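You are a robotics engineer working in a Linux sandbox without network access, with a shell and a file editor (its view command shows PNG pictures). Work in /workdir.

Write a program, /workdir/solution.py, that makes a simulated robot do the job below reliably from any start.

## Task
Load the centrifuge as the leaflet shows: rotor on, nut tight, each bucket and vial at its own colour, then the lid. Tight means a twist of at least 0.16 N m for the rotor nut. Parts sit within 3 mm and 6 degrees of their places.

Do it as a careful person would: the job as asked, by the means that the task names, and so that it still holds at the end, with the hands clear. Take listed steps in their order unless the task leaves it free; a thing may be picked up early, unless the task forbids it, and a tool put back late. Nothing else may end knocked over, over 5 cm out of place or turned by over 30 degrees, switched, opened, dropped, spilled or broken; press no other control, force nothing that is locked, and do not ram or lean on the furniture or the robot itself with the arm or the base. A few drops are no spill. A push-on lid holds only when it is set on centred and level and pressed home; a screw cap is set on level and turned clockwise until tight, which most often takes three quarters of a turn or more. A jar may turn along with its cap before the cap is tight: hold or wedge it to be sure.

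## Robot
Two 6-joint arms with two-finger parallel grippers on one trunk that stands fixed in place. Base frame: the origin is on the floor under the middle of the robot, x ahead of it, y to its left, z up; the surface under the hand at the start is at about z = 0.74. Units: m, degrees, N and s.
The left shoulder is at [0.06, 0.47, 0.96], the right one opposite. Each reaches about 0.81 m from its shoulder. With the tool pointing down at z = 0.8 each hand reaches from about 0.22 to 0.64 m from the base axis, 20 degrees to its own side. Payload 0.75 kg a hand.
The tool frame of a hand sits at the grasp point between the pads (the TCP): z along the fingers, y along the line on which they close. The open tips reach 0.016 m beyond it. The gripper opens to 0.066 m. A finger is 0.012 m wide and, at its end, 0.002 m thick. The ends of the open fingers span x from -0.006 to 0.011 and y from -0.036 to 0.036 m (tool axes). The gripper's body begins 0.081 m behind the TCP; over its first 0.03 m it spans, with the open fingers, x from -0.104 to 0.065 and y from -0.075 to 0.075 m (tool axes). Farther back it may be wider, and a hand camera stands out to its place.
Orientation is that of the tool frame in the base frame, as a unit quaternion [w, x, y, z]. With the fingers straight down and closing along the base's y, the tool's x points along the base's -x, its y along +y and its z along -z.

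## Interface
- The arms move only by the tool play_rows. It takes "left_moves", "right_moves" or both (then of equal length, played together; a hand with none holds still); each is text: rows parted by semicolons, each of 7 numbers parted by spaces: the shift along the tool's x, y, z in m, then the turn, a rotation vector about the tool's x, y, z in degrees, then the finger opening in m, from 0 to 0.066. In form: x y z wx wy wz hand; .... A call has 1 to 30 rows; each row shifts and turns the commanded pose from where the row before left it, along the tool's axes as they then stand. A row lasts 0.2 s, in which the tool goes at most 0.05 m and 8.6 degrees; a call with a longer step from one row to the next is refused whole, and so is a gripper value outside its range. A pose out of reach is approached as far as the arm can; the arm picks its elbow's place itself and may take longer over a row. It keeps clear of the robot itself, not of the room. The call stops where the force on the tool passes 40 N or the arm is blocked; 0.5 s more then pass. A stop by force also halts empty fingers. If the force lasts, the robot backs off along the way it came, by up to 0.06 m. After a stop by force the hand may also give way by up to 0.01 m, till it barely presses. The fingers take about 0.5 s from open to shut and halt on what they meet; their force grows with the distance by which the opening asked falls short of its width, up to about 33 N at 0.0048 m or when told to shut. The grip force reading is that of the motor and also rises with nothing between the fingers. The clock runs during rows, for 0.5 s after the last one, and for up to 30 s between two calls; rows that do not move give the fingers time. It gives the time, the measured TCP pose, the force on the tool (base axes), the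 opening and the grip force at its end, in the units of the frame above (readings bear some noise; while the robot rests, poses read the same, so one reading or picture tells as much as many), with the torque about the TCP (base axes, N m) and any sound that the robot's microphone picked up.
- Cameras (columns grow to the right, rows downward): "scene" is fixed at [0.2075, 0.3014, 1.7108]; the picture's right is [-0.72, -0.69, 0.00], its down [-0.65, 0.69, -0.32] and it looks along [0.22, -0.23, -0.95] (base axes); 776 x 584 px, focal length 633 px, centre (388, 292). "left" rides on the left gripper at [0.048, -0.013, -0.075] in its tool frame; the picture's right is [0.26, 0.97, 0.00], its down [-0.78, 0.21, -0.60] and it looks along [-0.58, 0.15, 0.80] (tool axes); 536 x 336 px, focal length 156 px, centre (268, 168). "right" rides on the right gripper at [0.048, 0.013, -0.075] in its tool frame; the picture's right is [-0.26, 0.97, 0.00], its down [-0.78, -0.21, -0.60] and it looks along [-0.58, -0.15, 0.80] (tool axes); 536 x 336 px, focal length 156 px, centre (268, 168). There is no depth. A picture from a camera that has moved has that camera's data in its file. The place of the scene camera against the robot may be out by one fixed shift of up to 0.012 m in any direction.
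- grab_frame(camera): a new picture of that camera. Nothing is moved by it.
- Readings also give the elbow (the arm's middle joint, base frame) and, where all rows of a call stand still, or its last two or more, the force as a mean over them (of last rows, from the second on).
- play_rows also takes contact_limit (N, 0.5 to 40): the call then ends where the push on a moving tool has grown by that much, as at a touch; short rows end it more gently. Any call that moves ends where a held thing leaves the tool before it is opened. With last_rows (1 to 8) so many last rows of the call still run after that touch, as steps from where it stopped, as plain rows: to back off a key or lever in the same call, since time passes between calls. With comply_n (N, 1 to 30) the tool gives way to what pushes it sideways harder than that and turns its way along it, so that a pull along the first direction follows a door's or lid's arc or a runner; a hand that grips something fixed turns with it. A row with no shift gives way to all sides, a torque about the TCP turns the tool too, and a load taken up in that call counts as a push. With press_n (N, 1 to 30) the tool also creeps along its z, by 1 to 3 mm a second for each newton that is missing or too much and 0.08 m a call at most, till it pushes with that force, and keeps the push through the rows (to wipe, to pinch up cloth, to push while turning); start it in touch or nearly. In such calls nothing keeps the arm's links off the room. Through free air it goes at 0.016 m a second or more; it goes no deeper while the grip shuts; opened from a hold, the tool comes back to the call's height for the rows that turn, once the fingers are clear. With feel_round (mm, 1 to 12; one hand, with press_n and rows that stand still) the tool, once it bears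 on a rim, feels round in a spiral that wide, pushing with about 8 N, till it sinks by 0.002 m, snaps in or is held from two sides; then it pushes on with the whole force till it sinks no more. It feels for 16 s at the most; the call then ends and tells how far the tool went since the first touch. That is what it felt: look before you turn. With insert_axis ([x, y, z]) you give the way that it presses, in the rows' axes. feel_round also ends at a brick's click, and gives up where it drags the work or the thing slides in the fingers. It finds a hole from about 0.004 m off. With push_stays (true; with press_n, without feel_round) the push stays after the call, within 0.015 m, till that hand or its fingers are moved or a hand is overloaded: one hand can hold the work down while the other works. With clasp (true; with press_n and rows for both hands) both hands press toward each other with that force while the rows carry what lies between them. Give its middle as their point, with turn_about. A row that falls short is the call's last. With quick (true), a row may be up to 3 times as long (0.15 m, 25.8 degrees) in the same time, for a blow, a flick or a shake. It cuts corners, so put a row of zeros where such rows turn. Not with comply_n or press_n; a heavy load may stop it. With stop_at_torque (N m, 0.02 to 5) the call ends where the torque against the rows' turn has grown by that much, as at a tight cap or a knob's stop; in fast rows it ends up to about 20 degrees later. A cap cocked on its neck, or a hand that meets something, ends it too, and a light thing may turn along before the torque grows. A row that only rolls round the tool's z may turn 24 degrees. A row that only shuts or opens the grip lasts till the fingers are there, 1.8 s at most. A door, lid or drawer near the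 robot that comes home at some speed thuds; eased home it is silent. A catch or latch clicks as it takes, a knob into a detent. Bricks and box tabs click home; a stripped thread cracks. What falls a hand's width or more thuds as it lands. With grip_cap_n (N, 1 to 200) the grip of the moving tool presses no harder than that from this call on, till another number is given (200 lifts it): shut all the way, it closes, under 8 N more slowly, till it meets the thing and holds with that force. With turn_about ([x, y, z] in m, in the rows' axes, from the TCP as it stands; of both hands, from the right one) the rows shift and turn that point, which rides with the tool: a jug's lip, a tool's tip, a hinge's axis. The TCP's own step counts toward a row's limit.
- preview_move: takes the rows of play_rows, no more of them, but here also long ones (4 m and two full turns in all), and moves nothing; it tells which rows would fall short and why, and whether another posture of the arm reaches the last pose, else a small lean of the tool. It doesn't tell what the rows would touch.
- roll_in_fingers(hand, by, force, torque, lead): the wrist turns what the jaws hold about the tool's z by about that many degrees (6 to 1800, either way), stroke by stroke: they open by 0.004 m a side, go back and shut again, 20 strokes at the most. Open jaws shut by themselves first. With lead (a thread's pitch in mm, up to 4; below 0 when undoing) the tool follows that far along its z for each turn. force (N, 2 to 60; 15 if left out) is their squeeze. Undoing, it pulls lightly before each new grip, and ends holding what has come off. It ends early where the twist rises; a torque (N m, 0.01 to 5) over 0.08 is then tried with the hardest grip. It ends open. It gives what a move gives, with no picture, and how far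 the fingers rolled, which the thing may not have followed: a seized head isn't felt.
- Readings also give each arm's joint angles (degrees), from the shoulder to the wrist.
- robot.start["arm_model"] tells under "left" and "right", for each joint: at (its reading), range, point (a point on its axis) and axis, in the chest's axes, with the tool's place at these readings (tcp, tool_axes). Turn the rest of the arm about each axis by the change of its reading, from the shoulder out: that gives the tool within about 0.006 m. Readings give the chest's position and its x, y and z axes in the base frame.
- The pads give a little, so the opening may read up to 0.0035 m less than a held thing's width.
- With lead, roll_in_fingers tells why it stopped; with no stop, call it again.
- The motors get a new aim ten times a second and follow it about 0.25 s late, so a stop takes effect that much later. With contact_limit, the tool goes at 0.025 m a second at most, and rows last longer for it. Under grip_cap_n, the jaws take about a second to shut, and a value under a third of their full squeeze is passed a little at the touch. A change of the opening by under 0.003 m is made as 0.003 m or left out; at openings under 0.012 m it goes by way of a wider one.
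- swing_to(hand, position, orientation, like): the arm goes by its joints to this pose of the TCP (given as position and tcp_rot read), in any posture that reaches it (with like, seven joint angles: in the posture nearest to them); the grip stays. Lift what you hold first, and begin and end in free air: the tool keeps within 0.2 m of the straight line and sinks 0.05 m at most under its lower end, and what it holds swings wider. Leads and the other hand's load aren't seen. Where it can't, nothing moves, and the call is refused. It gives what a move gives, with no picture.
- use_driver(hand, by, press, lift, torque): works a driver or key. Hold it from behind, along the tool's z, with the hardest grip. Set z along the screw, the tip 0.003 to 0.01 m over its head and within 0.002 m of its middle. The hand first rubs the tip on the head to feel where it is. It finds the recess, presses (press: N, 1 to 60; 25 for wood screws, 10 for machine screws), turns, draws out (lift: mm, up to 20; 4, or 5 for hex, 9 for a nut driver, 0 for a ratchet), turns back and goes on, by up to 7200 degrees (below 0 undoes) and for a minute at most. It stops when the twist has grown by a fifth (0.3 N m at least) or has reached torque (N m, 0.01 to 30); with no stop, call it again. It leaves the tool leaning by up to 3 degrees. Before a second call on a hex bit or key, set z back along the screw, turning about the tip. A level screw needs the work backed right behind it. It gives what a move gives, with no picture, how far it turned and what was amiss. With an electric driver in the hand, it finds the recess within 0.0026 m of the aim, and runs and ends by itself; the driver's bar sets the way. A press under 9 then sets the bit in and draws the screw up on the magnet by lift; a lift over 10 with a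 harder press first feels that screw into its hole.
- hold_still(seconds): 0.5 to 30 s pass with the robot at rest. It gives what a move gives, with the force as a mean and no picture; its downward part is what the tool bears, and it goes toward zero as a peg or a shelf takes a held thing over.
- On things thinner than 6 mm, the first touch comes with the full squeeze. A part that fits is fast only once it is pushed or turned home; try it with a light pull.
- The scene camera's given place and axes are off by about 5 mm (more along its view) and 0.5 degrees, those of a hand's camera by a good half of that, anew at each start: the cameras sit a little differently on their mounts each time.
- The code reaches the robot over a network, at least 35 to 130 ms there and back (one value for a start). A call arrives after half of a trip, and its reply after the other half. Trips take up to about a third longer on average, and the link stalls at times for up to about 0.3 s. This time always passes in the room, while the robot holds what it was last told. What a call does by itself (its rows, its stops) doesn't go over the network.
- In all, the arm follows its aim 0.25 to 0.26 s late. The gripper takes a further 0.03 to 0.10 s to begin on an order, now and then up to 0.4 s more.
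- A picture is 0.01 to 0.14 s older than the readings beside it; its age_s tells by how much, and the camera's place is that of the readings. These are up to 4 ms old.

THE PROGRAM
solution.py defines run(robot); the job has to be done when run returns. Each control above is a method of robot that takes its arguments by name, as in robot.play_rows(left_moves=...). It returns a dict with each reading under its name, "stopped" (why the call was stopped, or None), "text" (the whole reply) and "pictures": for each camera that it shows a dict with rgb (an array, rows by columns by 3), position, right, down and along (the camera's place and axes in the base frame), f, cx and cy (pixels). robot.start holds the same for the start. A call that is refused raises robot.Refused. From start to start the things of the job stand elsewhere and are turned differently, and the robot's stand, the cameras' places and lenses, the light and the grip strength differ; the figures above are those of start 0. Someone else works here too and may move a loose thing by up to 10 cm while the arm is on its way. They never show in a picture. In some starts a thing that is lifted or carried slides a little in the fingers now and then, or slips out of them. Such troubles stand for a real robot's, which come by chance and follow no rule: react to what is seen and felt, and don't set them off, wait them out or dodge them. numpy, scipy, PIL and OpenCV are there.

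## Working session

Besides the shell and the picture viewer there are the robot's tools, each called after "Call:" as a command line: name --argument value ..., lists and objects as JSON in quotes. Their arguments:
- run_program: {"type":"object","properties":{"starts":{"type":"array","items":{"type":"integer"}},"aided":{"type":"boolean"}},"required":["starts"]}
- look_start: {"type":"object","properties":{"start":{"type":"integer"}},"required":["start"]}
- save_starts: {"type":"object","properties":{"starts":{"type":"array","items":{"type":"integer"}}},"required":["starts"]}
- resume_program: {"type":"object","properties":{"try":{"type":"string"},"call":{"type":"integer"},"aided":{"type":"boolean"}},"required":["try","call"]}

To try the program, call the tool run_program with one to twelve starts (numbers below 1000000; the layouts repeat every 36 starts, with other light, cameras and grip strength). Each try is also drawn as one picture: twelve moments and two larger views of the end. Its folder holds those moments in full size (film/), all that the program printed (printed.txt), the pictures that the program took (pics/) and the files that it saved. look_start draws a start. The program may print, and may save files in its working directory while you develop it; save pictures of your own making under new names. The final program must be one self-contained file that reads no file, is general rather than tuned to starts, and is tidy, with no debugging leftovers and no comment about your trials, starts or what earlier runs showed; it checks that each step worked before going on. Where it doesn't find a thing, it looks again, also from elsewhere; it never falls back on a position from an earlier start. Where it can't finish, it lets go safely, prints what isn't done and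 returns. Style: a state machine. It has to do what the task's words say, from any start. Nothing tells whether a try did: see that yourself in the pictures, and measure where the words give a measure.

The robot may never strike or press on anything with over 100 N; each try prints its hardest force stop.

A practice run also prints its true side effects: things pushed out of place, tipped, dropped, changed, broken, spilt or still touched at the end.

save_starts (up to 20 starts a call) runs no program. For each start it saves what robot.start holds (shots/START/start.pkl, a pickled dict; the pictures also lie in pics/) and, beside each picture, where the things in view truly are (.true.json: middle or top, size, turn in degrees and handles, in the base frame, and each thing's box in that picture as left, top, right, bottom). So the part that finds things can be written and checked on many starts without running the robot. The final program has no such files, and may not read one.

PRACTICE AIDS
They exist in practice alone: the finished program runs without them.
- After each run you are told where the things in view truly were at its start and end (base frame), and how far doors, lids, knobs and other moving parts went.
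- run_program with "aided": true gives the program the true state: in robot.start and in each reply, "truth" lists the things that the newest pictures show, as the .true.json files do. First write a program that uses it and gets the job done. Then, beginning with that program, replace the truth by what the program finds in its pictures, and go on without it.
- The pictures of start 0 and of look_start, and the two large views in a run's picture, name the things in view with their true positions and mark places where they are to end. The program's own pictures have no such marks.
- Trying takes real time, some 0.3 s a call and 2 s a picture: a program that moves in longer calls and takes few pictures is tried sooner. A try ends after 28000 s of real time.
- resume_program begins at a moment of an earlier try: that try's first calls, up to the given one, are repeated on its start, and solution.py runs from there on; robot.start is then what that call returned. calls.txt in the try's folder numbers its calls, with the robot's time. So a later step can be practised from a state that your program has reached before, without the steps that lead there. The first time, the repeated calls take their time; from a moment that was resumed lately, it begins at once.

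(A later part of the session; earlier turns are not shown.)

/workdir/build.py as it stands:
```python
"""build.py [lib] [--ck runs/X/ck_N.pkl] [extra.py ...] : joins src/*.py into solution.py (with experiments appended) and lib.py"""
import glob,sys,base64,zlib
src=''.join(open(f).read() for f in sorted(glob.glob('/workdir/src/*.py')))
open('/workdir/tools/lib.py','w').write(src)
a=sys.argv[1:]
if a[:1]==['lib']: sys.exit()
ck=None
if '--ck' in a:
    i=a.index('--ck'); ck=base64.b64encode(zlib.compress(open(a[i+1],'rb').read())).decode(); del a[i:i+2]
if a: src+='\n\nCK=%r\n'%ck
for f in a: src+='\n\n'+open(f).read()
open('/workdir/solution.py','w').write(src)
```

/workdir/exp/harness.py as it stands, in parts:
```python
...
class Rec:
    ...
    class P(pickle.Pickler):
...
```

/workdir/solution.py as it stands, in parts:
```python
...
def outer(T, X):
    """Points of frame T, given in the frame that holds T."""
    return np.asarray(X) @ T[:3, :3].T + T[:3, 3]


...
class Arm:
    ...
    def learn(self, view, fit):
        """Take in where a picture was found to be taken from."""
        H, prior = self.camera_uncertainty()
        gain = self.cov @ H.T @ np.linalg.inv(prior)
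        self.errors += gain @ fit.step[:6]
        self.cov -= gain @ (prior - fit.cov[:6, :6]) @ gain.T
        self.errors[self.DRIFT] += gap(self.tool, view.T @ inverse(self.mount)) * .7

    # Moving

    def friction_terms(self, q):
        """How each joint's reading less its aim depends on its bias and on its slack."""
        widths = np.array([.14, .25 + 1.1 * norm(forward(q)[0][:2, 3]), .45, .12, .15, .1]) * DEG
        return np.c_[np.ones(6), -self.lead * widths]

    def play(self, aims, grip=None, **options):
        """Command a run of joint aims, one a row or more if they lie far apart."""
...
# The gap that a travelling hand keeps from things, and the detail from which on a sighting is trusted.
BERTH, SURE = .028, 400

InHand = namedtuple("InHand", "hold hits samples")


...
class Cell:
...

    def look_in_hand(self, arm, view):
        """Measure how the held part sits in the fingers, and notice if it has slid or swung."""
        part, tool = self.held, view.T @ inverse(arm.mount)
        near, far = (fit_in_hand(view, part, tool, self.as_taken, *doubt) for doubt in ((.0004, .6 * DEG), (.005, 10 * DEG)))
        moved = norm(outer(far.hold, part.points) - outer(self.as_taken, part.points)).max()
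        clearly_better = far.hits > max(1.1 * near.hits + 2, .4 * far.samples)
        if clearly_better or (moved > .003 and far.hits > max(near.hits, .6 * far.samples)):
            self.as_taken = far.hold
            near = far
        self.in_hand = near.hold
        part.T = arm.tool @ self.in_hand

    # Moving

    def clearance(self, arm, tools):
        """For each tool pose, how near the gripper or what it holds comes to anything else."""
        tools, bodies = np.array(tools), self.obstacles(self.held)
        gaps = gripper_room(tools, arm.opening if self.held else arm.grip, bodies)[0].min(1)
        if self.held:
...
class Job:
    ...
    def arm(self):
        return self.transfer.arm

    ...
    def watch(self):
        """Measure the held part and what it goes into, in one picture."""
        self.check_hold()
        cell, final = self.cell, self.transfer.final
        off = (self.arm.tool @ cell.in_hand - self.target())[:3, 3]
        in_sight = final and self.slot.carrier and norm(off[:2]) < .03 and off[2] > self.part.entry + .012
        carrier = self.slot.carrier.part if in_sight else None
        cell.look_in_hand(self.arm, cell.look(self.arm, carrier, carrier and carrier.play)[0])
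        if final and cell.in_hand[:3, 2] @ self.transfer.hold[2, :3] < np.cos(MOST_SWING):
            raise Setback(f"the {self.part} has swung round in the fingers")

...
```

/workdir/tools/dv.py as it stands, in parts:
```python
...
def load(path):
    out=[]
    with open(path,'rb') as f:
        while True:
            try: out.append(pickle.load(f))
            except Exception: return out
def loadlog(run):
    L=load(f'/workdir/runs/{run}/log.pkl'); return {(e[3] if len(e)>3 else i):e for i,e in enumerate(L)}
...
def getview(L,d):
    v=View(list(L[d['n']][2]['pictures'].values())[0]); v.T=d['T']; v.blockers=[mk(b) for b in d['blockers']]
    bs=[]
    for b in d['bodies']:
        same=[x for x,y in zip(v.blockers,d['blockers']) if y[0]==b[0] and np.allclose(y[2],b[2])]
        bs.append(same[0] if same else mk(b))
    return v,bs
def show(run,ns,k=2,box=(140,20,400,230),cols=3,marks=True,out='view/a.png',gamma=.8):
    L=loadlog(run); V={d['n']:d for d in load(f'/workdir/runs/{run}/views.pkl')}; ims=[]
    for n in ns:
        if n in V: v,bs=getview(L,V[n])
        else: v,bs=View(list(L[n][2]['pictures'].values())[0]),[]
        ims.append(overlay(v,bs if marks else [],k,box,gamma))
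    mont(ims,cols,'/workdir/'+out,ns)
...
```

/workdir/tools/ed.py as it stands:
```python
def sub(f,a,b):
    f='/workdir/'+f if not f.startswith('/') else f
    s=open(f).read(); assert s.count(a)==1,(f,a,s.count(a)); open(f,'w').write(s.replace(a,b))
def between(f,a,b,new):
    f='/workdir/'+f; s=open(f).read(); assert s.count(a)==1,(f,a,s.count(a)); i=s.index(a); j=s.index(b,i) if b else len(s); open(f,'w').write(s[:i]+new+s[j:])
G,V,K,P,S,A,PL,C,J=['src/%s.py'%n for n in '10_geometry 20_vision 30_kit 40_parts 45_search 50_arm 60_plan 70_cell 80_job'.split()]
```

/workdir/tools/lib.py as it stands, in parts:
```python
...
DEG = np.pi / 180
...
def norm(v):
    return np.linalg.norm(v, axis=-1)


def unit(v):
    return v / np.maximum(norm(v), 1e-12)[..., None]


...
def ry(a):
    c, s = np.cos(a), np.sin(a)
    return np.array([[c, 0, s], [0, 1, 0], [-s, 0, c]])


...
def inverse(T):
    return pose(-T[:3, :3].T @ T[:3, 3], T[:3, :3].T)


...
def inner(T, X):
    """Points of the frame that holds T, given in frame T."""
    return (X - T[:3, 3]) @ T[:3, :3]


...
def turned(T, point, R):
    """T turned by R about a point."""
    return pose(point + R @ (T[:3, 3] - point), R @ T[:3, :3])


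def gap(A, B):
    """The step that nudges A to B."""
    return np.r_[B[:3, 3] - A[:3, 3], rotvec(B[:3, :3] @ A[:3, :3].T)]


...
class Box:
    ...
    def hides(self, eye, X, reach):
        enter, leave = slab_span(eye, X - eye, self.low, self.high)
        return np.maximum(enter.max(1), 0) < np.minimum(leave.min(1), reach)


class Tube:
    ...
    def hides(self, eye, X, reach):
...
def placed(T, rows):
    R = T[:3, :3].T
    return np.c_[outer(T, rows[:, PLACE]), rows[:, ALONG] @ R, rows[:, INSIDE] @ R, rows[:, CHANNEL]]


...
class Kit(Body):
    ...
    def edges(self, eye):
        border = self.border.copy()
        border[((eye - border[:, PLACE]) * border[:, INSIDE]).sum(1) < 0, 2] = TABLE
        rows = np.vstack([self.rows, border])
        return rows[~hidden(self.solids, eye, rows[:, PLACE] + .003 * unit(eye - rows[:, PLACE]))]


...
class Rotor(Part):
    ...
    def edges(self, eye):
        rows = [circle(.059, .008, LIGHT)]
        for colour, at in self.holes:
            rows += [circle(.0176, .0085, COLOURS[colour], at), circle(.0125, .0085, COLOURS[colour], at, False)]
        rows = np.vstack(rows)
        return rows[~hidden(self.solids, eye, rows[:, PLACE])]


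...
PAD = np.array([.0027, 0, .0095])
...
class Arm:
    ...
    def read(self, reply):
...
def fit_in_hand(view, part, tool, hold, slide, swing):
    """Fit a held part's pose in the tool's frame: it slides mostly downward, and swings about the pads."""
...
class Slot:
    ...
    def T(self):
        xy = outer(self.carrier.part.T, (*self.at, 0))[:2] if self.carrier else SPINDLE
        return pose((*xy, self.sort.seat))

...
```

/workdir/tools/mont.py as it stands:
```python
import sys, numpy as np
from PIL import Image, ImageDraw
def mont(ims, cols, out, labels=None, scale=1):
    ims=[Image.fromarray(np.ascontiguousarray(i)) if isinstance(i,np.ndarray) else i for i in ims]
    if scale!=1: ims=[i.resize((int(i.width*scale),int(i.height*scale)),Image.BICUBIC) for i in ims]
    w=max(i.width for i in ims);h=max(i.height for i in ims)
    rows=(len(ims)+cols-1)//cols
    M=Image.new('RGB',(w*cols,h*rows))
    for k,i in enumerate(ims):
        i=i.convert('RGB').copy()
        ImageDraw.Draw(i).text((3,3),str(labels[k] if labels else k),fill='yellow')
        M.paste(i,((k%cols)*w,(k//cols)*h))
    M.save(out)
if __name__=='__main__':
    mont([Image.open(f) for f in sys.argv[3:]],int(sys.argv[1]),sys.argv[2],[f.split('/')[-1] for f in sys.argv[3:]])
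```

```bash
cd /workdir && awk '$1>=335 && $1<=364' runs/033_start661/trace.txt | cut -c1-230; cat tools/dv.py; awk '$1>=92 && $1<=106' runs/033_start666/trace.txt | cut -c1-230
```

```text
335   look 529/656 d[ 0.1 -0.2  0.2]0.1 bucket 79/84 [ 0.4 -0.3 -1.5]0.2 z64.5
335 == choose t591 
335 == approach t591 blue bucket[-187. -197.    2.] t84 d702
335   plan right lean 90 cost 16.2 op43 [-68. -78.  55.] 0.0 False
339   look 47/53 d[ 0.1  0.2 -0.2]0.2
339   stock - [] + []
339 == grasp t614 
340   move err [-0.1 -1.8 -1.9] 0.5 F [1.  1.7 2.9] tq-0.01 op42.8
341   look 43/49 d[-0.   0.1 -0.1]0.0 bucket 96/105 [-0.1 -0.1 -0.1]0.2 z1.4
342   move err [-1.4 -2.7 -1.3] 0.8 F [-1.  -3.6  3.5] tq0.03 op42.8
343   look 39/42 d[-0.1 -0.1  0.1]0.0 bucket 101/113 [-0.1  0.1 -0.2]0.6 z1.2
344   move err [ 0.9  0.9 -0.1] 0.1 F [-3.8 -6.5  2.2] tq0.04 op42.8
345   move err [-0.4  0.2 -1. ] 0.4 F [ 3.1  5.2 -2. ] tq0.05 op42.8
347   look 43/44 d[-0.1 -0.1 -0.1]0.1 bucket 99/106 [0.3 0.2 0.5]0.7 z1.8
348   move err [ 0.5  0.7 -0.5] 0.1 F [ 0.3  0.2 -5.8] tq-0.08 op27.6
349   look 50/55 d[ 0.1  0.1 -0.1]0.1
349     held 6/106 34/100[0. 0. 0.][-0.  0. -0.]
349 == set_down t626 
352   look 27/28 d[-0.4  1.1 -0.1]0.3
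352     held 9/106 29/119[ 0.   0.1 -0. ][0. 0. 0.] off[ 3.5 -1.4 30.2]t0.9
353   move err [ 1.  -0.4  0.1] 0.7 F [-6.  -3.3  3.7] tq0.04 op27.6
354   look 6/6 d[-0.7 -0.1 -0.1]0.2
354     held 2/24 14/23[0. 0. 0.][0. 0. 0.] SLID[6.  0.  2.3][ 0.  -2.8  0.1] off[-0.2  2.   6. ]t2.9
355   STAB err [1.  0.6 0.8] 0.4 F [10.6  6.  -8. ] tq0.06 op27.6
356   look 0/0 d[-0.  0.  0.]0.0
356     held 22/97 22/99[-0. -0. -0.][ 0.  0. -0.] off[ 1.4  0.7 -1.1]t0.4
356 == release t638 
358   move err [-0.1  0.5 -0.5] 0.3 F [11.6  7.  -7.7] tq0.09 op35.6
358 == check t642 blue bucket[-67. -77.  78.] t0 d1133
359   look 22/24 d[ 0.3 -0.4 -0.5]0.1 bucket 10/62 [-0.9  0.3  0. ]0.0 z55.0
359 SETBACK the blue bucket did not stay where it was put
359 == recover t642 
361   move err [-1.4  0.5  0.9] 0.2 F [10.9  5.8 -5.2] tq0.11 op42.4
361 == survey t646 
import sys,pickle,json,time
sys.path.insert(0,'/workdir/tools')
from lib import *
import lib
from mont import mont
from geo import truth,start
np.set_printoptions(precision=2,suppress=True,linewidth=200)
def kit_true(s):
    b=[t for t in truth(s) if 'white centri' in t['name']][0]; R=rz((b['yaw']+90)*DEG)
    return pose(np.r_[b['centre'][:2],.75]-R@[.0225,0,0],R)
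def overlay(v,bodies,k=1,box=None,gamma=.8,pts=None):
    im=cv2.resize((255*np.clip(v.rgb/255,0,1)**gamma).astype(np.uint8),None,fx=k,fy=k,interpolation=cv2.INTER_CUBIC)
    P=[v.project(v.edges_of(b)[:,:3]) for b in bodies]+([pts] if pts is not None else [])
    for i,U in enumerate(P):
        for u in (U+.5)*k-.5:
            if abs(u).max()<1e4: cv2.circle(im,(int(u[0]*16),int(u[1]*16)),8 if k<3 else 14,[(255,255,0),(0,255,255),(255,0,255)][min(i,2)],-1,cv2.LINE_AA,4)
    if box is not None:
        x0,y0,x1,y1=[int(b) for b in box]; out=np.zeros(((y1-y0)*k,(x1-x0)*k,3),np.uint8); c=im[max(0,y0*k):max(0,y1*k),max(0,x0*k):max(0,x1*k)]
        out[max(0,-y0*k):max(0,-y0*k)+c.shape[0],max(0,-x0*k):max(0,-x0*k)+c.shape[1]]=c; im=out
    return im
KINDS={'rotor':Rotor,'nut':Nut,'bucket':Bucket,'vial':Vial,'lid':Lid}
def true_parts(things,K):
    out=[]
    for t in things:
        n=t['name'].split()
        if n[-1] in KINDS and 'size' in t:
            p=KINDS[n[-1]](None,n[0] if n[0] in COLOURS else None); p.info=t
            c=inner(K,np.array(t['centre'])); R=rz((t['yaw']+90)*DEG-heading(K)) if n[-1]=='rotor' else np.eye(3)
            p.T=pose(c-R[:,2]*p.height/2,R); out.append(p)
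    return out
class Fake:
    class Refused(Exception): pass
    def __init__(s,st): s.start=st
def load(path):
    out=[]
    with open(path,'rb') as f:
        while True:
            try: out.append(pickle.load(f))
            except Exception: return out
def loadlog(run):
    L=load(f'/workdir/runs/{run}/log.pkl'); return {(e[3] if len(e)>3 else i):e for i,e in enumerate(L)}
def mk(d):
    n,col,T,op=d
    if n=='Kit': return Kit()
    if n=='Fingers': return Fingers(T,op)
    return getattr(lib,n)(T,col)
def getview(L,d):
    v=View(list(L[d['n']][2]['pictures'].values())[0]); v.T=d['T']; v.blockers=[mk(b) for b in d['blockers']]
    bs=[]
    for b in d['bodies']:
        same=[x for x,y in zip(v.blockers,d['blockers']) if y[0]==b[0] and np.allclose(y[2],b[2])]
        bs.append(same[0] if same else mk(b))
    return v,bs
def show(run,ns,k=2,box=(140,20,400,230),cols=3,marks=True,out='view/a.png',gamma=.8):
    L=loadlog(run); V={d['n']:d for d in load(f'/workdir/runs/{run}/views.pkl')}; ims=[]
    for n in ns:
        if n in V: v,bs=getview(L,V[n])
        else: v,bs=View(list(L[n][2]['pictures'].values())[0]),[]
        ims.append(overlay(v,bs if marks else [],k,box,gamma))
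    mont(ims,cols,'/workdir/'+out,ns)
def loadck(run,n):
    class U(pickle.Unpickler):
        def persistent_load(s,i): return None if i=='robot' else getattr(lib,i[4:])
    return U(open(f'/workdir/runs/{run}/ck_{n}.pkl','rb')).load()[1]
 92   look 53/70 d[0.3 0.6 1.1]0.1 rotor nut 54/74 [0.9 1.  0. ]0.0 z0.0
 92 == choose t164 
 92 == approach t164 rotor nut[-123.    1.    8.] t0 d1068
 92   plan left lean 7 cost 0.3 op39 [ 35.   0. 117.] 0.002 True
 94   look 172/177 d[-1.  -0.5 -0.5]0.2
 94   stock - [] + []
 94 == grasp t172 
 95   move err [1.1 0.9 0.3] 0.4 F [ 0.9 -1.   4.6] tq0.07 op39.3
 96   look 97/97 d[-0.2  0.3 -0.5]0.2 rotor nut 86/90 [-0.3  0.5  0. ]0.0 z0.0
 97   move err [ 0.1 -0.2 -1.4] 0.3 F [ 1.9 -2.   3.9] tq0.12 op39.3
 98   look 64/70 d[ 0.1  0.3 -0.1]0.1 rotor nut 87/95 [-0.2  0.1  0. ]0.0 z0.0
 99   move err [ 1.   0.3 -0.4] 0.2 F [ 4.4 -4.8 -6.7] tq-0.12 op39.3
101   look 73/78 d[ 0.   0.1 -0.3]0.1 rotor nut 83/89 [0.1 0.4 0. ]0.0 z0.0
102   move err [-0.3 -0.2  0. ] 0.1 F [-0.6  0.  -6.7] tq-0.08 op24.3
103   look 150/153 d[ 0.4 -0.   0. ]0.1
103     held 80/89 77/87[-0.1 -0.1 -0.4][-0.  -0.2  0. ]
103 == insert t187 
104    !! [('stopped', 'stopped in row 7 (left hand): the held thing left the tool; the commanded pose is now the measured one'), ('heard', 'thud'), ('stopped in row 7 (left hand)', 'the held thing left the tool; the commanded pos
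104 SETBACK the left arm was stopped in row 7 (left hand): the held thing left the tool; the commanded pose is now the measured one
104 == recover t190 
```

```bash
cd /workdir/tools && python -c "
from dv import *
show('033_start661',[343,347,349,352,354,356,359],k=2,box=(120,20,420,260),cols=4)"
```

```text
(no output)
```

View /workdir/view/a.png

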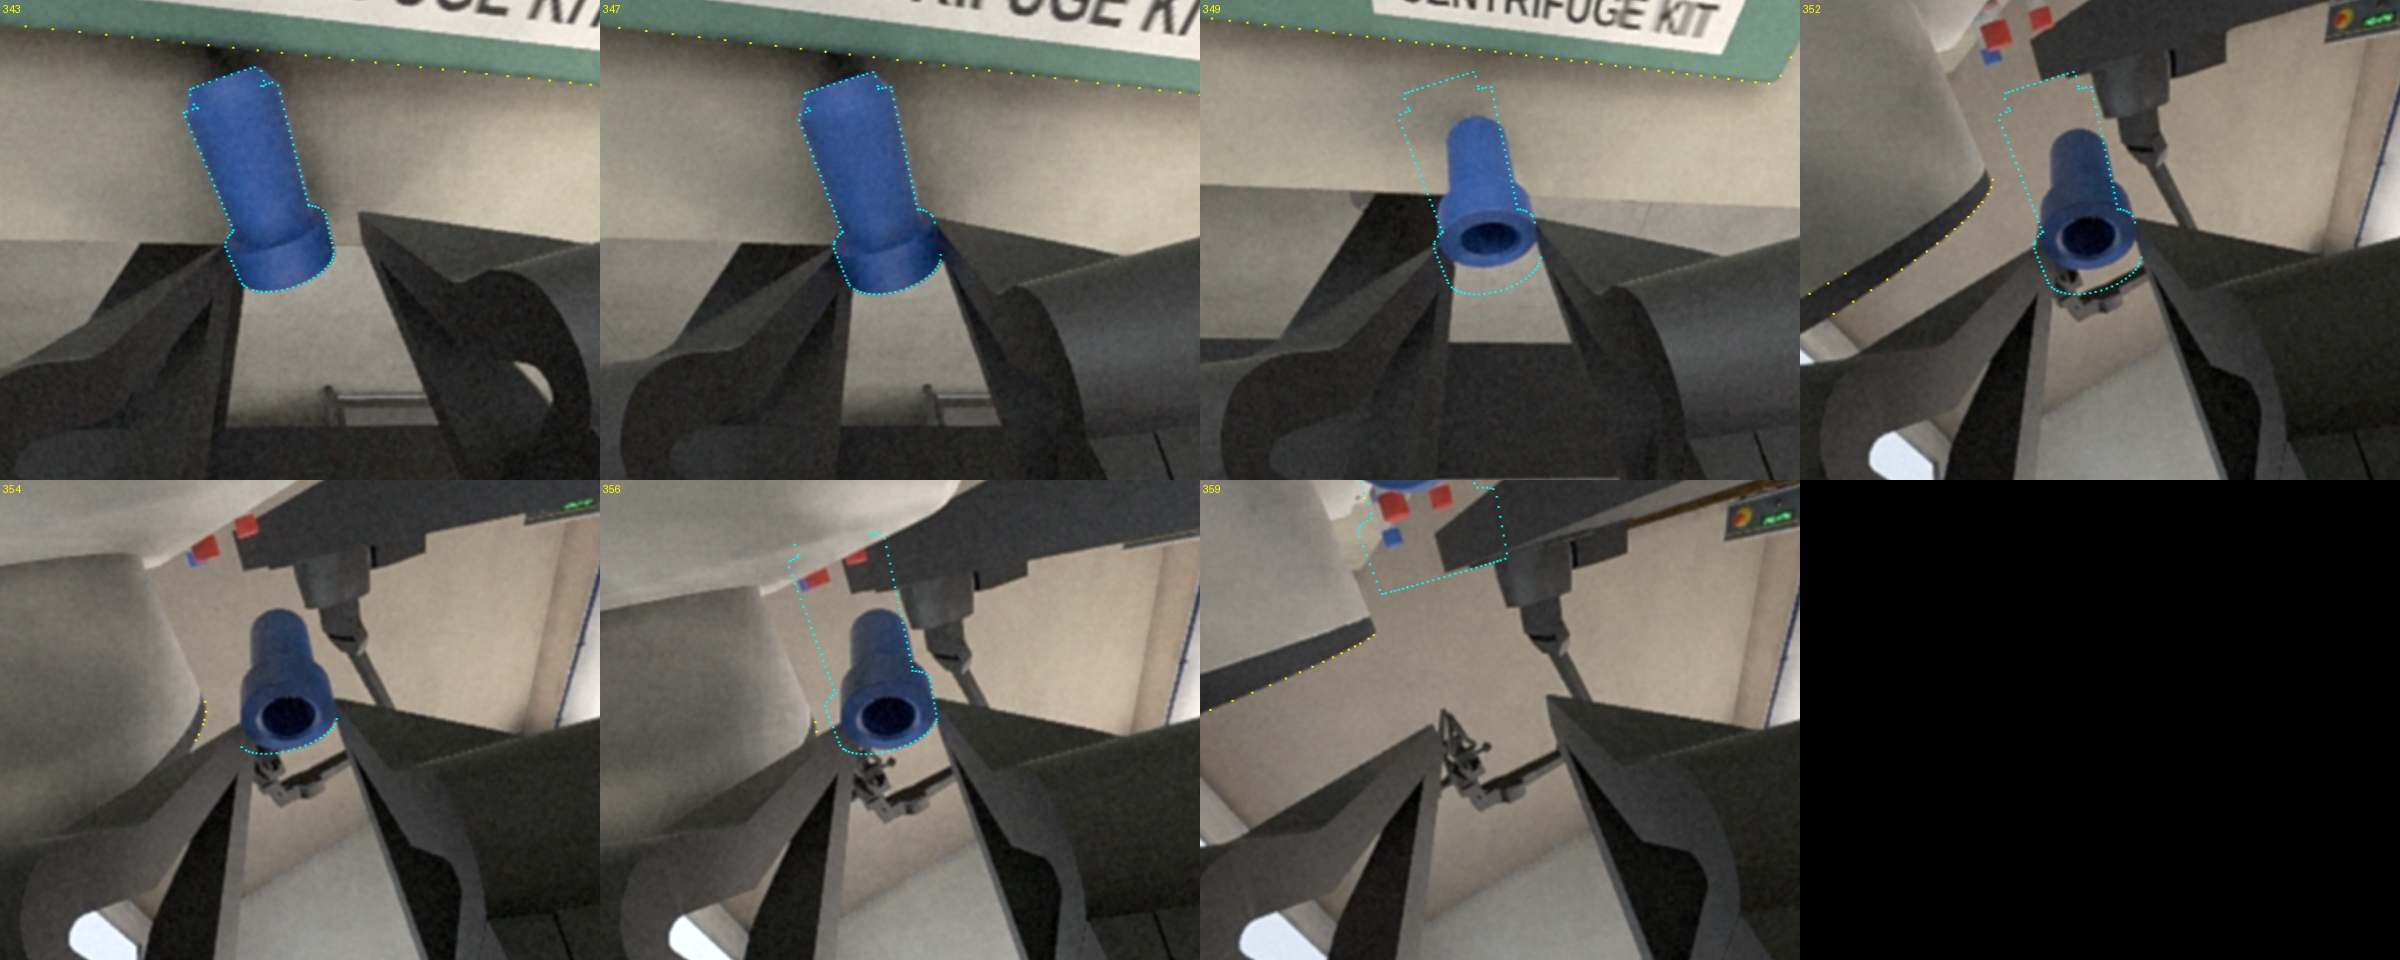

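```bash
cd /workdir/tools && cat > t5.py <<'EOF'
from dv import *
import re,glob
from multiprocessing import Pool
def work(run):
    out=[]; todo=[]
    for l in open(f'/workdir/runs/{run}/trace.txt'):
        m=re.match(r' *(\d+) +held (\d+)/(\d+) (\d+)/(\d+)',l)
        if m and max(int(m[2])/max(int(m[3]),1),int(m[4])/max(int(m[5]),1))<.52: todo.append((int(m[1]),m[0],'SLID' in l))
    if not todo: return out
    L=loadlog(run); V={d['n']:d for d in load(f'/workdir/runs/{run}/views.pkl')}
    for n,txt,slid in todo:
        v,bs=getview(L,V[n]); p=bs[1]; tool=v.blockers[0].T
        v.blockers=[b for b in v.blockers if b is p or not(isinstance(b,Part) and norm(b.T[:3,3]-p.T[:3,3])<.012 and type(b) is type(p))]
        hold=inverse(tool)@p.T; res=[]
        for a in (-75,-50,-25,25,50,75):
            f=fit_in_hand(v,p,tool,turned(hold,PAD,ry(a*DEG)),.003,10*DEG)
            res.append((f.hits-.6*(f.samples-f.hits),f.hits,f.samples,gap(hold,f.hold)[4]/DEG))
        b=max(res); out.append('%s %s %s %s -> %d/%d %.0f deg'%(run,txt,p,'SLID'*slid,*b[1:]))
    return out
runs=[r.split('/')[-1] for r in sorted(glob.glob('/workdir/runs/03[0-3]_*'))]
with Pool(8) as P:
    for o in P.imap(work,runs):
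        for l in o: print(l)
EOF
time python t5.py > /tmp/t5.txt; wc -l /tmp/t5.txt; awk '{split($(NF-2),a,"/"); if (a[2]>0 && a[1]/a[2]>.5) print}' /tmp/t5.txt
```

```text
19 /tmp/t5.txt
031_start523 430     held 40/86 40/79 red vial  -> 49/95 7 deg
031_start573 524     held 57/116 57/118 red vial  -> 64/122 2 deg
032_start585 581     held 72/140 68/139 lid  -> 74/138 -0 deg
033_start661 349     held 6/106 34/100 blue bucket  -> 109/146 -63 deg
033_start661 352     held 9/106 29/119 blue bucket  -> 71/125 -72 deg
033_start661 356     held 22/97 22/99 blue bucket  -> 102/120 -67 deg
033_start662 317     held 31/64 30/64 red vial  -> 30/59 -1 deg
033_start663 245     held 18/44 17/79 blue bucket  -> 13/23 -73 deg
033_start664 297     held 0/5 0/6 red bucket  -> 23/31 55 deg
033_start666 441     held 42/88 46/91 red vial  -> 23/36 -50 deg
033_start669 384     held 51/103 49/103 red vial  -> 59/108 3 deg
033_start669 391     held 41/86 45/87 red vial  -> 17/32 -45 deg
real	0m6.314s
user	0m9.451s
sys	0m2.185s
```

```bash
cd /workdir/tools && cat /tmp/t5.txt; awk '$1>=238 && $1<=250' ../runs/033_start663/trace.txt | cut -c1-200;  awk '$1>=290 && $1<=301' ../runs/033_start664/trace.txt | cut -c1-200
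```

```text
030_start460 425     held 20/43 20/44 blue vial  -> 19/40 -18 deg
030_start464 446     held 69/144 66/139 lid  -> 67/139 -6 deg
031_start465 429     held 37/77 39/79 blue vial  -> 22/52 -21 deg
031_start523 430     held 40/86 40/79 red vial  -> 49/95 7 deg
031_start573 310     held 0/0 0/0 blue bucket  -> 0/0 75 deg
031_start573 524     held 57/116 57/118 red vial  -> 64/122 2 deg
032_start585 349     held 5/15 0/0 blue bucket  -> 4/9 73 deg
032_start585 581     held 72/140 68/139 lid  -> 74/138 -0 deg
033_start661 349     held 6/106 34/100 blue bucket  -> 109/146 -63 deg
033_start661 352     held 9/106 29/119 blue bucket  -> 71/125 -72 deg
033_start661 356     held 22/97 22/99 blue bucket  -> 102/120 -67 deg
033_start662 317     held 31/64 30/64 red vial  -> 30/59 -1 deg
033_start663 245     held 18/44 17/79 blue bucket  -> 13/23 -73 deg
033_start664 297     held 0/5 0/6 red bucket  -> 23/31 55 deg
033_start666 441     held 42/88 46/91 red vial  -> 23/36 -50 deg
033_start669 384     held 51/103 49/103 red vial  -> 59/108 3 deg
033_start669 391     held 41/86 45/87 red vial  -> 17/32 -45 deg
033_start669 409     held 37/98 51/99 red vial SLID -> 51/104 4 deg
033_start670 338     held 42/91 47/91 red vial  -> 41/85 -4 deg
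238   look 125/196 d[ 0.3 -0.1  0. ]0.2 rotor 180/222 [0.2 0.  0. ]0.1 z94.3
238     held 117/153 134/156[0. 0. 0.][0. 0. 0.] SLID[ 0.6 -0.8 -1.3][ 0.9  0.2 -0.5] off[-2.1 -2.  56. ]t0.8
239   move err [ 0.3 -0.   0.5] 0.2 F [ 1.4 -2.7  3.7] tq0.07 op27.7
240   move err [-0.1 -0.1  0.4] 0.2 F [ 1.4 -1.1  3.2] tq0.12 op27.7
241   look 289/392 d[-0.1 -0.3 -0.2]0.1
241     held 119/141 118/140[0. 0. 0.][ 0.1  0.  -0. ] off[-0.1 -0.3 40.1]t0.1
242   STAB err [0.6 0.4 0.9] 0.2 F [ 2.6 -2.1  3. ] tq0.12 op27.7
243   look 269/373 d[-0.1  0.1  0.2]0.0
243     held 99/124 101/125[-0.2  0.   0. ][ 0.  -0.2 -0. ] off[ 0.8  0.4 29.2]t0.4
244   STAB err [ 0.7  1.2 -0.2] 0.5 F [-0.3 -1.   3.2] tq0.10 op27.7
245   look 245/287 d[-0.1 -0.2  0.3]0.3
245     held 18/44 17/79[-0.1 -0.1 -0.1][ 0.  -0.1 -0. ] off[0.5 0.9 5.2]t0.4
245 == release t489 
247   move err [0.2 0.3 0.5] 0.2 F [ 1.9 -0.6 -6.1] tq-0.07 op35.7
247 == check t493 blue bucket[75.  0. 89.] t0 d897
248   look 286/396 d[ 0.5  0.1 -0.5]0.3 bucket 58/81 [1.1 0.9 1. ]0.4 z67.0
248 == choose t493 
248 == approach t493 blue bucket[ -29. -226.   23.] t0 d859
248   plan right lean 23 cost 1.6 op43 [-4.6  0.3 66. ] 0.005 True
290   look 161/214 d[ 0.2 -0.2  0.4]0.0 rotor 136/141 [ 0.  -0.1  0. ]0.2 z94.4
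290     held 111/152 114/154[ 0.4 -0.   0. ][-0.   0.4  0. ] off[-0.3 -0.4 55.9]t0.2
291   move err [1.1 0.6 2.3] 0.4 F [ 0.4 -1.   2.7] tq-0.14 op27.6
292   move err [ 0.2 -0.6  1. ] 0.5 F [ 0.9 -0.5  3.5] tq-0.11 op27.6
293   look 258/333 d[ 0.  0. -0.]0.1
293     held 106/138 111/138[ 0.  -0.   0.1][-0.  -0.1  0. ] off[ 0.5 -1.1 41.1]t0.8
294   STAB err [-1.3 -0.2 -1.4] 0.2 F [ 2.5 -2.   3.7] tq-0.13 op27.6
295   look 205/303 d[ 0.4 -0.   0.1]0.2
295     held 85/111 86/112[-0.1 -0.   0.2][-0.  -0.3  0. ] off[-0.9 -0.6 26.8]t0.4
296   STAB err [-1.3 -0.4 -1.1] 0.2 F [-1.7  0.6  3.5] tq-0.13 op27.6
297   look 153/260 d[ 0.2 -1.1 -0. ]0.2
297     held 0/5 0/6[ 0. -0.  0.][-0. -0.  0.] off[-1.8 -1.1  3.9]t0.6
297 == release t524 
299   move err [-1.6  0.4  0.6] 0.2 F [ 3.4 -1.1 -5.5] tq0.16 op36.4
299 == check t527 red bucket[ 36. -40.  89.] t0 d1078
300   look 210/367 d[ 0.1  0.2 -0.1]0.2 bucket 51/75 [-1.3 -0.6  1.4]0.4 z67.4
300 == choose t527 
300 == approach t527 red bucket[-116. -298.   23.] t0 d537
300   plan right lean 7 cost 5.4 op43 [-125.  -90.    0.] 0.0 False
```

```bash
cd /workdir/tools && python -c "
from dv import *
show('033_start664',[295,297],k=3,box=(160,60,380,240),cols=2,out='view/a.png')
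L=loadlog('033_start664'); V={d['n']:d for d in load('/workdir/runs/033_start664/views.pkl')}
v,bs=getview(L,V[297]); p=bs[1]
rows=placed(p.T,p.edges(inner(p.T,v.eye))); X=rows[:,:3]+.003*unit(v.eye-rows[:,:3]); print(len(rows),p.T[:3,3])
for b in v.blockers: print(type(b).__name__,b.T[:3,3]*1000,b.hides(v.eye,X).sum())
"
```

```text
90 [ 0.03 -0.04  0.07]
Fingers [ 33.73 -37.18 122.15] 1
Kit [0. 0. 0.] 6
Bucket [-116.1  -297.53    0.  ] 0
Rotor [35.06 -0.04 94.4 ] 0
Bucket [ 33.77 -41.24  69.9 ] 0
Bucket [75.62  0.6  67.59] 0
Vial [-145.46  190.06    0.  ] 0
Nut [ 35.31  -0.98 117.02] 81
Bucket [ -31.38 -256.14   -0.  ] 0
Lid [104.47 229.52  -2.05] 0
Vial [-141.57  132.84    0.  ] 0
Vial [-61.8  198.89   0.  ] 0
Vial [-62.08 147.53   0.  ] 0
```

View /workdir/view/a.png

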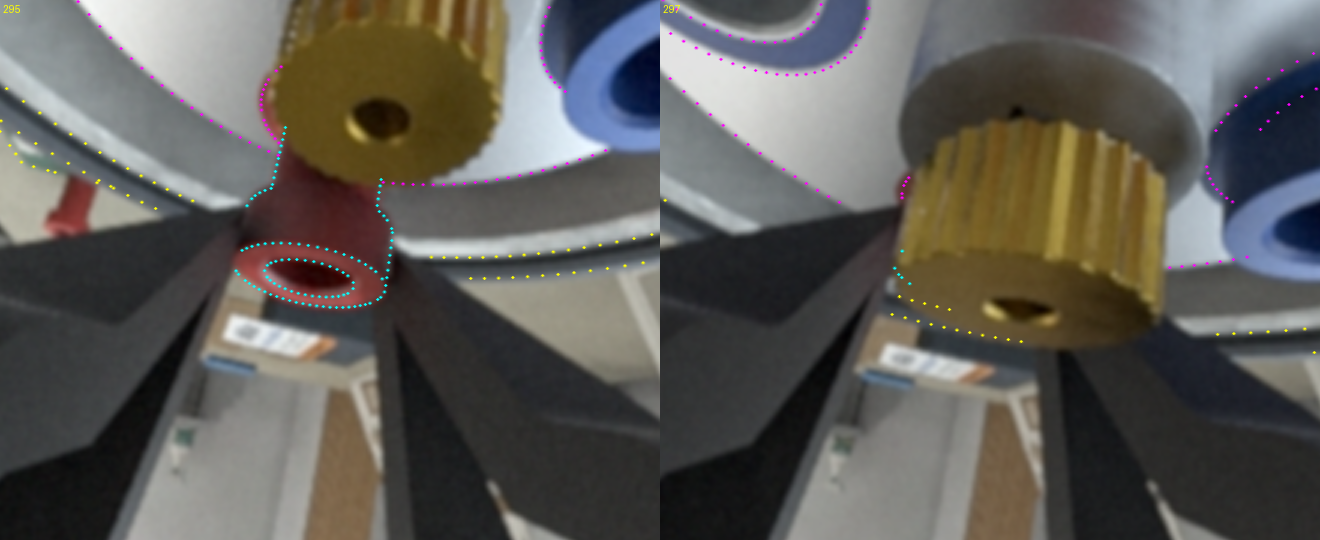

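```bash
cd /workdir/tools && cat > e1.py <<'EOF'
from ed import *
between(C,'    def look_in_hand(self','    # Moving','''    def look_in_hand(self, arm, view):
        """Measure how the held part sits in the fingers, and notice if it has slid or swung."""
        part, tool = self.held, view.T @ inverse(arm.mount)
        near = fit_in_hand(view, part, tool, self.as_taken, .0004, .6 * DEG)
        far = fit_in_hand(view, part, tool, self.as_taken, .005, 10 * DEG)
        if max(near.hits, far.hits) < .45 * far.samples:
            swung = max((fit_in_hand(view, part, tool, turned(self.as_taken, PAD, ry(angle)), .003, 10 * DEG)
                         for angle in SWINGS), key=lambda fit: fit.hits - .4 * fit.samples)
            far = swung if swung.hits > max(.55 * swung.samples, 1.5 * far.hits, 40) else far
        moved = norm(outer(far.hold, part.points) - outer(self.as_taken, part.points)).max()
        clearly_better = far.hits > max(1.1 * near.hits + 2, .4 * far.samples)
        if clearly_better or (moved > .003 and far.hits > max(near.hits, .6 * far.samples)):
            self.as_taken = far.hold
            near = far
        self.in_hand = near.hold
        part.T = arm.tool @ self.in_hand

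''')
sub(C,'''BERTH, SURE = .028, 400
''','''BERTH, SURE = .028, 400
# The angles about the pads at which a held part is looked for when it is not as it was taken.
SWINGS = np.array([-75, -50, -25, 25, 50, 75]) * DEG
''')
sub(J,'''        if final and cell.in_hand[:3, 2]''','''        if not self.diverted and cell.in_hand[:3, 2]''')
EOF
python e1.py && cd .. && python build.py --ck runs/033_start661/ck_335.pkl exp/harness.py; grep -c "" solution.py; for r in runs/03[0-3]_*; do awk -v r=$r '/== /{st=$3} /SLID/ && (st=="set_down"||st=="grasp"){ s=$0; sub(/.*SLID\[[^]]*\]\[/,"",s); sub(/\].*/,"",s); n=split(s,a," "); if (a[2]>9||a[2]<-9) print r,st,$0}' $r/trace.txt; done | cut -c1-200
```

```text
2073
runs/033_start663 set_down  55     held 42/89 63/75[0. 0. 0.][0. 0. 0.] SLID[2.8 0.1 2.5][-0.1 18.5 -0.2] off[-1.6  3.9 24.6]t19.4
```

Call:
resume_program --try "033_start661" --call 335

```text
start 661: the program ran to its end; ended at 845 s after 179 calls; force stops 0; side effects: none; picture: runs/034_start661/film.png
truly, at the start (base frame, m): white centrifuge middle [0.483, 0.058, 0.814], turned -92.0 degrees; rotor middle [0.571, -0.161, 0.762], turned -37.0 degrees; red bucket middle [0.452, -0.096, 0.773], turned 120.0 degrees; red vial middle [0.348, 0.166, 0.78], turned -154.0 degrees; red bucket middle [0.322, -0.233, 0.773], turned -74.0 degrees; red vial middle [0.292, 0.225, 0.77], turned -126.0 degrees; blue bucket middle [0.421, -0.164, 0.773], turned 88.0 degrees; blue vial middle [0.328, 0.285, 0.78], turned -112.0 degrees; blue bucket middle [0.266, -0.131, 0.753], turned 104.0 degrees; blue vial middle [0.406, 0.261, 0.78], turned 88.0 degrees; centrifuge lid middle [0.56, 0.284, 0.778], turned -79.0 degrees; rotor nut middle [0.423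, 0.347, 0.758], turned 144.0 degrees; green kit board middle [0.46, 0.059, 0.758], turned -92.0 degrees; sample label middle [0.536, -0.335, 0.815], turned -90.0 degrees; label feeder middle [0.571, -0.335, 0.777], turned -90.0 degrees; green lead middle [0.589, 0.445, 0.743]
truly, at the end (base frame, m): white centrifuge middle [0.483, 0.058, 0.814], turned -92.0 degrees; rotor middle [0.495, 0.058, 0.854], turned 88.0 degrees; red bucket middle [0.493, 0.019, 0.839], turned 142.0 degrees; red vial middle [0.493, 0.019, 0.85], turned -176.0 degrees; red bucket middle [0.497, 0.098, 0.839], turned -57.0 degrees; red vial middle [0.497, 0.098, 0.85], turned -136.0 degrees; blue bucket middle [0.535, 0.057, 0.839], turned 126.0 degrees; blue vial middle [0.455, 0.061, 0.85], turned -122.0 degrees; blue bucket middle [0.455, 0.06, 0.839], turned -9.0 degrees; blue vial middle [0.534, 0.057, 0.85], turned 58.0 degrees; centrifuge lid middle [0.496, 0.058, 0.883], turned -99.0 degrees; rotor nut middle [0.495, 0.058, 0.874], turned 114.0 degrees; brown mailer left front ear middle [0.318, -0.505, 0.741], turned to -0.0 degrees (shut 90.0, open 0.0); brown mailer left wall top middle [0.415, -0.465, 0.741], turned to 0.0 degrees (shut 90.0, open 0.0); brown mailer left inner wall middle [0.415, -0.431, 0.741], turned to 0.0 degrees (shut 90.0, open 0.0); brown mailer left outer wall middle [0.415, -0.5, 0.741], turned to 0.0 degrees (shut 90.0, open 0.0)
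truly, parts that move: brown mailer left front ear turns from 90 (shut) to 0 (open) degrees: -0 at the start, -0 to -0 on the way, -0 at the end; brown mailer left wall top turns from 90 (shut) to 0 (open) degrees: 0 at the start, 0 to 0 on the way, 0 at the end; brown mailer left inner wall turns from 90 (shut) to 0 (open) degrees: 0 at the start, 0 to 0 on the way, 0 at the end; brown mailer left outer wall turns from 90 (shut) to 0 (open) degrees: 0 at the start, 0 to 0 on the way, 0 at the end; brown mailer front wall turns from 90 (shut) to 0 (open) degrees: 0 at the start, 0 to 0 on the way, 0 at the end; brown mailer right front ear turns from 90 (shut) to 0 (open) degrees: -0 at the start, -0 to -0 on the way, -0 at the end
```

```bash
cd /workdir && awk '$1>=335 && $1<=385' runs/034_start661/trace.txt | cut -c1-200
```

```text
335 == choose t591 
335 == approach t591 blue bucket[-187. -197.    2.] t84 d702
335   plan right lean 90 cost 16.2 op43 [-68. -78.  55.] 0.0 False
339   look 43/53 d[ 0.1  0.4 -0.3]0.1
339   stock - [] + []
339 == grasp t613 
340   move err [ 0.9 -1.6 -1.7] 0.3 F [0.6 0.4 4.3] tq-0.08 op42.8
341   look 40/49 d[-0.   0.1  0.1]0.1 bucket 97/106 [-0.3 -0.  -0.2]0.5 z0.5
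342   move err [-1.1 -2.1 -0.6] 0.5 F [-1.4 -3.4  4.6] tq0.08 op42.8
343   look 37/42 d[ 0.1 -0.1 -0. ]0.0 bucket 99/112 [-0.1  0.1  0.1]0.2 z0.7
344   move err [ 0.9  0.7 -0.3] 0.5 F [-2.8 -4.9  0.3] tq-0.03 op42.8
346   look 42/44 d[-0.3 -0.4 -0.2]0.0 bucket 90/102 [0.1 1.8 0.9]1.0 z1.5
347   move err [ 0.4 -0.3 -0.3] 0.1 F [ 0.2 -0.7 -6.6] tq-0.03 op27.6
348   look 54/56 d[ 0.2  0.2 -0.2]0.1
348     held 24/104 55/126 78/101 88/99 81/98 0/24 3/67 3/76[0. 0. 0.][0. 0. 0.] SLID[-3.9 -0.5 28.4][  0.2 -32.   -0.4]
348 SETBACK the blue bucket has swung round in the fingers
348 == recover t623 
349 == put_aside t624 
350   move err [-0.2  0.2 -0. ] 0.1 F [ 0.5 -0.4 -6.7] tq0.01 op27.6
351   look 56/66 d[ 0.3 -0.2  0. ]0.1
351     held 81/100 81/99[-0.   0.   0.1][-0.  -0.1  0. ]
351 == set_down t626 
353   look 133/151 d[-0.5  0.3 -0.9]0.2
353     held 74/100 83/100[-0.   0.2  0.1][ 0.  -0.1 -0. ] off[ 4.2 -0.3 32.2]t1.3
354   move err [0.1 0.5 0. ] 0.4 F [-10.5  -4.2   3.6] tq0.13 op27.6
355   look 141/156 d[-0.4  0.3  0.1]0.1
355     held 78/100 87/100[-0.   0.   0.1][ 0.  -0.1 -0. ] off[ 0.3  0.9 12.1]t0.5
356   STAB err [0.6 0.4 2.3] 0.2 F [-11.9  -5.4   6.2] tq0.09 op27.6
357   look 160/176 d[-0.5  0.2  0. ]0.1
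357     held 79/100 81/101[0.  0.1 0. ][ 0.  0. -0.] off[0.1 0.5 0.3]t0.1
357 == release t636 
359   move err [-0.5 -0.1 -0.6] 0.1 F [13.2  7.1 -5.9] tq-0.22 op35.6
359 == check t639 blue bucket[  55. -164.   23.] t0 d1151
360   look 142/158 d[ 0.4 -0.3 -0. ]0.1 bucket 122/143 [ 0.7 -1.2  0. ]0.0 z0.0
360 == choose t639 
360 == approach t639 blue bucket[  56. -166.   23.] t0 d1151
360   plan right lean 30 cost 2.3 op43 [-5.5  0.4 66. ] 0.005 True
362   look 56/61 d[-0.3 -0.3  0.2]0.1
362   stock - [] + []
362 == grasp t646 
363   move err [ 0.3 -1.5 -1.1] 0.3 F [1.4 1.3 3.5] tq-0.01 op42.4
364   look 50/51 d[-0.4  0.3  0.1]0.1 bucket 118/151 [-0.1  0.5  0. ]0.0 z-0.0
365   move err [ 0.5 -2.  -2.1] 0.7 F [-0.4  0.2  4.5] tq-0.05 op42.4
366   look 45/45 d[ 0.9  0.1 -0.5]0.1 bucket 144/163 [ 0.7 -0.2  0. ]0.0 z-0.0
367   move err [ 0.3 -0.3 -0.7] 0.3 F [ 5.7  5.4 -7. ] tq0.01 op42.4
369   look 42/42 d[ 0.1  0.2 -0.4]0.1 bucket 122/153 [0.6 0.9 0. ]0.0 z-0.0
370   move err [-0.6  0.2  1. ] 0.4 F [-0.3  0.7 -6. ] tq-0.01 op27.6
371   look 44/47 d[ 0.2 -0.1  0.2]0.0
371     held 127/153 129/153[ 0.   0.1 -0. ][-0.2  0.   0.1]
371 == insert t655 
373   look 277/314 d[-1.3  0.5  1.1]0.2 rotor 244/267 [-0.1 -0.2 -0. ]0.6 z94.2
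373     held 122/153 129/154[ 0.2  0.1 -0.1][-0.1  0.2  0.1] off[-10.6   2.5  60.5]t1.0
374   move err [-0.7  0.3 -0.2] 0.6 F [1.7 3.7 4. ] tq-0.02 op27.6
375   look 287/330 d[-0.  -0.3  0.2]0.1 rotor 244/274 [-0. -0. -0.]0.0 z94.2
375     held 118/153 116/154[ 0.2  0.1 -0.1][-0.2  0.3  0.1] off[-0.9 -0.2 53. ]t0.3
376   move err [-0.   0.3 -3.1] 0.3 F [3.  4.1 3.1] tq-0.02 op27.6
377   move err [ 0.4 -0.2  1.8] 0.2 F [4.3 5.9 1.5] tq0.01 op27.6
378   look 523/601 d[-0.2  0.3 -0.3]0.0
378     held 108/153 115/153[ 0.3  0.2 -0.1][-0.2  0.3  0.1] off[ 0.1 -0.  41.5]t0.1
379   STAB err [0.  0.  0.8] 0.2 F [0.3 0.2 2. ] tq-0.02 op27.6
380   look 486/571 d[ 0.1 -0.1  0.3]0.0
380     held 95/126 96/126[-0. -0. -0.][-0.1 -0.   0. ] off[ 0.5  0.  29.1]t0.5
381   STAB err [-0. -0.  1.] 0.6 F [-0.4 -0.9  2.6] tq-0.01 op27.6
382   look 359/480 d[ 0.1 -0.  -0. ]0.1
382     held 61/81 68/81[-0.3 -0.   0.1][-0.  -0.4  0. ] off[0.8 0.6 6.1]t0.6
382 == release t668 
384   move err [ 1.3 -1.2  1.4] 0.7 F [ 0.2  1.7 -5.3] tq0.02 op35.6
384 == check t672 blue bucket[-6. -0. 89.] t0 d935
385   look 547/633 d[-0.3  0.2 -0.2]0.1 bucket 69/86 [0.7 0.1 0.5]0.2 z66.5
385 == choose t672 
385 == approach t672 blue vial[-62. 200.  30.] t0 d968
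385   plan left lean 23 cost 1.9 op32 [75.4  0.3 69. ] 0.003 True
```

```bash
cd /workdir/tools && cat > t6.py <<'EOF'
from dv import *
import glob
first=True
for run in sorted(glob.glob('/workdir/runs/03[23]_*')):
    L=loadlog(run.split('/')[-1]); s=run[-12:]; free=[]; out=[]
    for n,e in L.items():
        if e[0]=='play_rows' and 'stop_at_torque' in e[1]:
            side='left' if 'left_moves' in e[1] else 'right'; tq=e[2][side+'_ft_torque'][2]
            if e[2]['stopped']:
                out.append('%.2f(%s)'%(tq,e[2]['stopped'].split('(')[0][15:].strip()))
                if first: print(e[2]['text'][:700]); first=False
            else:
                free.append(tq)
                if out: out.append('[%.2f]'%tq)
    print(s,'free %.2f +- %.2f n=%d'%(np.mean(free[:-2]),np.std(free[:-2]),len(free)),'last',np.round(free[-2:],2),out)
EOF
python t6.py; cd ..; awk 'length>120 {print FILENAME":"FNR": "length}' src/*.py; python - <<'EOF'
import re,glob,ast
src=''.join(open(f).read() for f in sorted(glob.glob('/workdir/src/*.py')))
t=ast.parse(src); defs=set()
for n in ast.walk(t):
    if isinstance(n,(ast.FunctionDef,ast.ClassDef)): defs.add(n.name)
    if isinstance(n,ast.Name) and isinstance(n.ctx,ast.Store): defs.add(n.id)
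    if isinstance(n,ast.Attribute) and isinstance(n.ctx,ast.Store): defs.add(n.attr)
    if isinstance(n,ast.arg): defs.add(n.arg)
loads=set()
for n in ast.walk(t):
    if isinstance(n,ast.Name) and isinstance(n.ctx,ast.Load): loads.add(n.id)
    if isinstance(n,ast.Attribute) and isinstance(n.ctx,ast.Load): loads.add(n.attr)
print(sorted(defs-loads))
for f in ast.walk(t):
    if isinstance(f,ast.FunctionDef):
        st={n.id for n in ast.walk(f) if isinstance(n,ast.Name) and isinstance(n.ctx,ast.Store)}|{a.arg for a in f.args.args}
        ld={n.id for n in ast.walk(f) if isinstance(n,ast.Name) and isinstance(n.ctx,ast.Load)}
        if st-ld-{'_','self'}: print(f.name,st-ld)
EOF
```

```text
time: 452.0
left_position: [0.5422, 0.0617, 0.8859]
left_tcp_rot: [0.24, 0.174, 0.953, -0.058]
left_ft_force: [-8.7, 8.7, -3.0]
left_ft_torque: [-0.27, -0.16, -0.23]
left_opening: 0.0244
left_finger_force: 21.1
left_joint angles: [43.1, 43.7, 0.0, 60.7, -12.0, 49.0, 28.1]
left_elbow: [0.243, 0.2991, 1.136]
right_position: [0.2918, -0.4508, 1.0567]
right_tcp_rot: [0.012, -0.004, 1.0, -0.006]
right_ft_force: [0.4, -0.4, 0.8]
right_ft_torque: [0.02, 0.02, -0.01]
right_opening: 0.0392
right_finger_force: 0.0
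right_joint angles: [5.4, -24.9, 0.0, 115.0, -0.8, 88.5, 4.9]
right_elbow: [-0.0122, -0.4771, 1.2571]
left joints allow a turn about the tool's z of: [200.0, -140.0]
chest position: [0.0002,
032_start577 free 0.10 +- 0.03 n=35 last [0.08 0.39] ['-0.23(3)', '-0.19(4)']
032_start578 free 0.10 +- 0.03 n=42 last [0.08 0.11] ['-0.24(7)', '-0.23(3)']
032_start580 free 0.15 +- 0.02 n=43 last [0.1  0.41] ['-0.16(3)', '-0.20(5)']
032_start581 free 0.11 +- 0.02 n=44 last [0.09 0.32] ['-0.22(3)', '-0.23(3)']
032_start582 free 0.13 +- 0.02 n=26 last [0.15 0.12] ['-0.16(12)', '-0.15(3)', '-0.14(3)']
032_start583 free 0.13 +- 0.02 n=20 last [0.17 0.39] ['-0.18(8)', '[0.39]', '-0.21(3)']
032_start584 free 0.12 +- 0.03 n=21 last [0.16 0.12] ['-0.23(12)', '-0.30(3)']
032_start585 free 0.13 +- 0.02 n=44 last [0.13 0.3 ] ['-0.13(3)', '-0.15(3)']
032_start586 free 0.12 +- 0.03 n=42 last [0.09 0.17] ['-0.29(4)', '-0.37(3)']
032_start588 free 0.12 +- 0.02 n=24 last [0.14 0.39] ['-0.34(13)', '[0.39]', '-0.21(3)']
032_start595 free 0.06 +- 0.03 n=19 last [0.25 0.3 ] ['-0.05(3)', '-0.13(3)']
032_start631 free 0.06 +- 0.03 n=17 last [0.02 0.07] ['-0.21(17)', '-0.12(3)']
033_start661 free 0.10 +- 0.06 n=21 last [0.13 0.14] ['-0.22(6)', '-0.27(3)']
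033_start662 free 0.07 +- 0.04 n=20 last [0.08 0.17] ['-0.27(6)', '[0.17]', '-0.17(3)']
033_start663 free 0.08 +- 0.05 n=18 last [0.12 0.29] ['-0.17(5)', '-0.16(3)']
033_start664 free 0.11 +- 0.02 n=22 last [0.13 0.28] ['-0.27(5)', '[0.28]', '-0.23(3)']
033_start665 free 0.03 +- 0.02 n=17 last [0.   0.03] ['0.01(18)', '-0.13(4)']
033_start666 free 0.05 +- 0.03 n=17 last [0.01 0.05] ['-0.30(17)', '-0.33(3)']
033_start668 free 0.06 +- 0.02 n=22 last [0.09 0.27] ['-0.22(7)', '[0.27]', '-0.10(3)']
033_start669 free 0.09 +- 0.03 n=27 last [0.1  0.35] ['-0.18(8)', '[0.35]', '-0.16(3)']
033_start670 free 0.04 +- 0.04 n=17 last [0.07 0.05] ['-0.23(17)', '-0.13(3)']
033_start671 free 0.10 +- 0.03 n=73 last [0.35 0.27] ['-0.18(2)', '[0.27]', '-0.23(2)']
033_start672 free 0.12 +- 0.02 n=22 last [0.12 0.31] ['-0.17(6)', '[0.31]', '-0.09(3)']
033_start673 free 0.10 +- 0.03 n=21 last [0.12 0.09] ['-0.24(7)', '-0.18(6)']
src/20_vision.py:148: 122
src/20_vision.py:171: 125
src/45_search.py:115: 125
src/45_search.py:123: 132
src/45_search.py:168: 121
src/50_arm.py:108: 123
src/50_arm.py:123: 127
src/50_arm.py:196: 125
src/50_arm.py:286: 122
src/50_arm.py:294: 121
src/60_plan.py:60: 122
src/60_plan.py:130: 128
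src/80_job.py:157: 124
src/80_job.py:290: 138
src/80_job.py:295: 131
src/80_job.py:382: 121
['_', '__str__', 'force', 'torque']
edges {'eye'}
```

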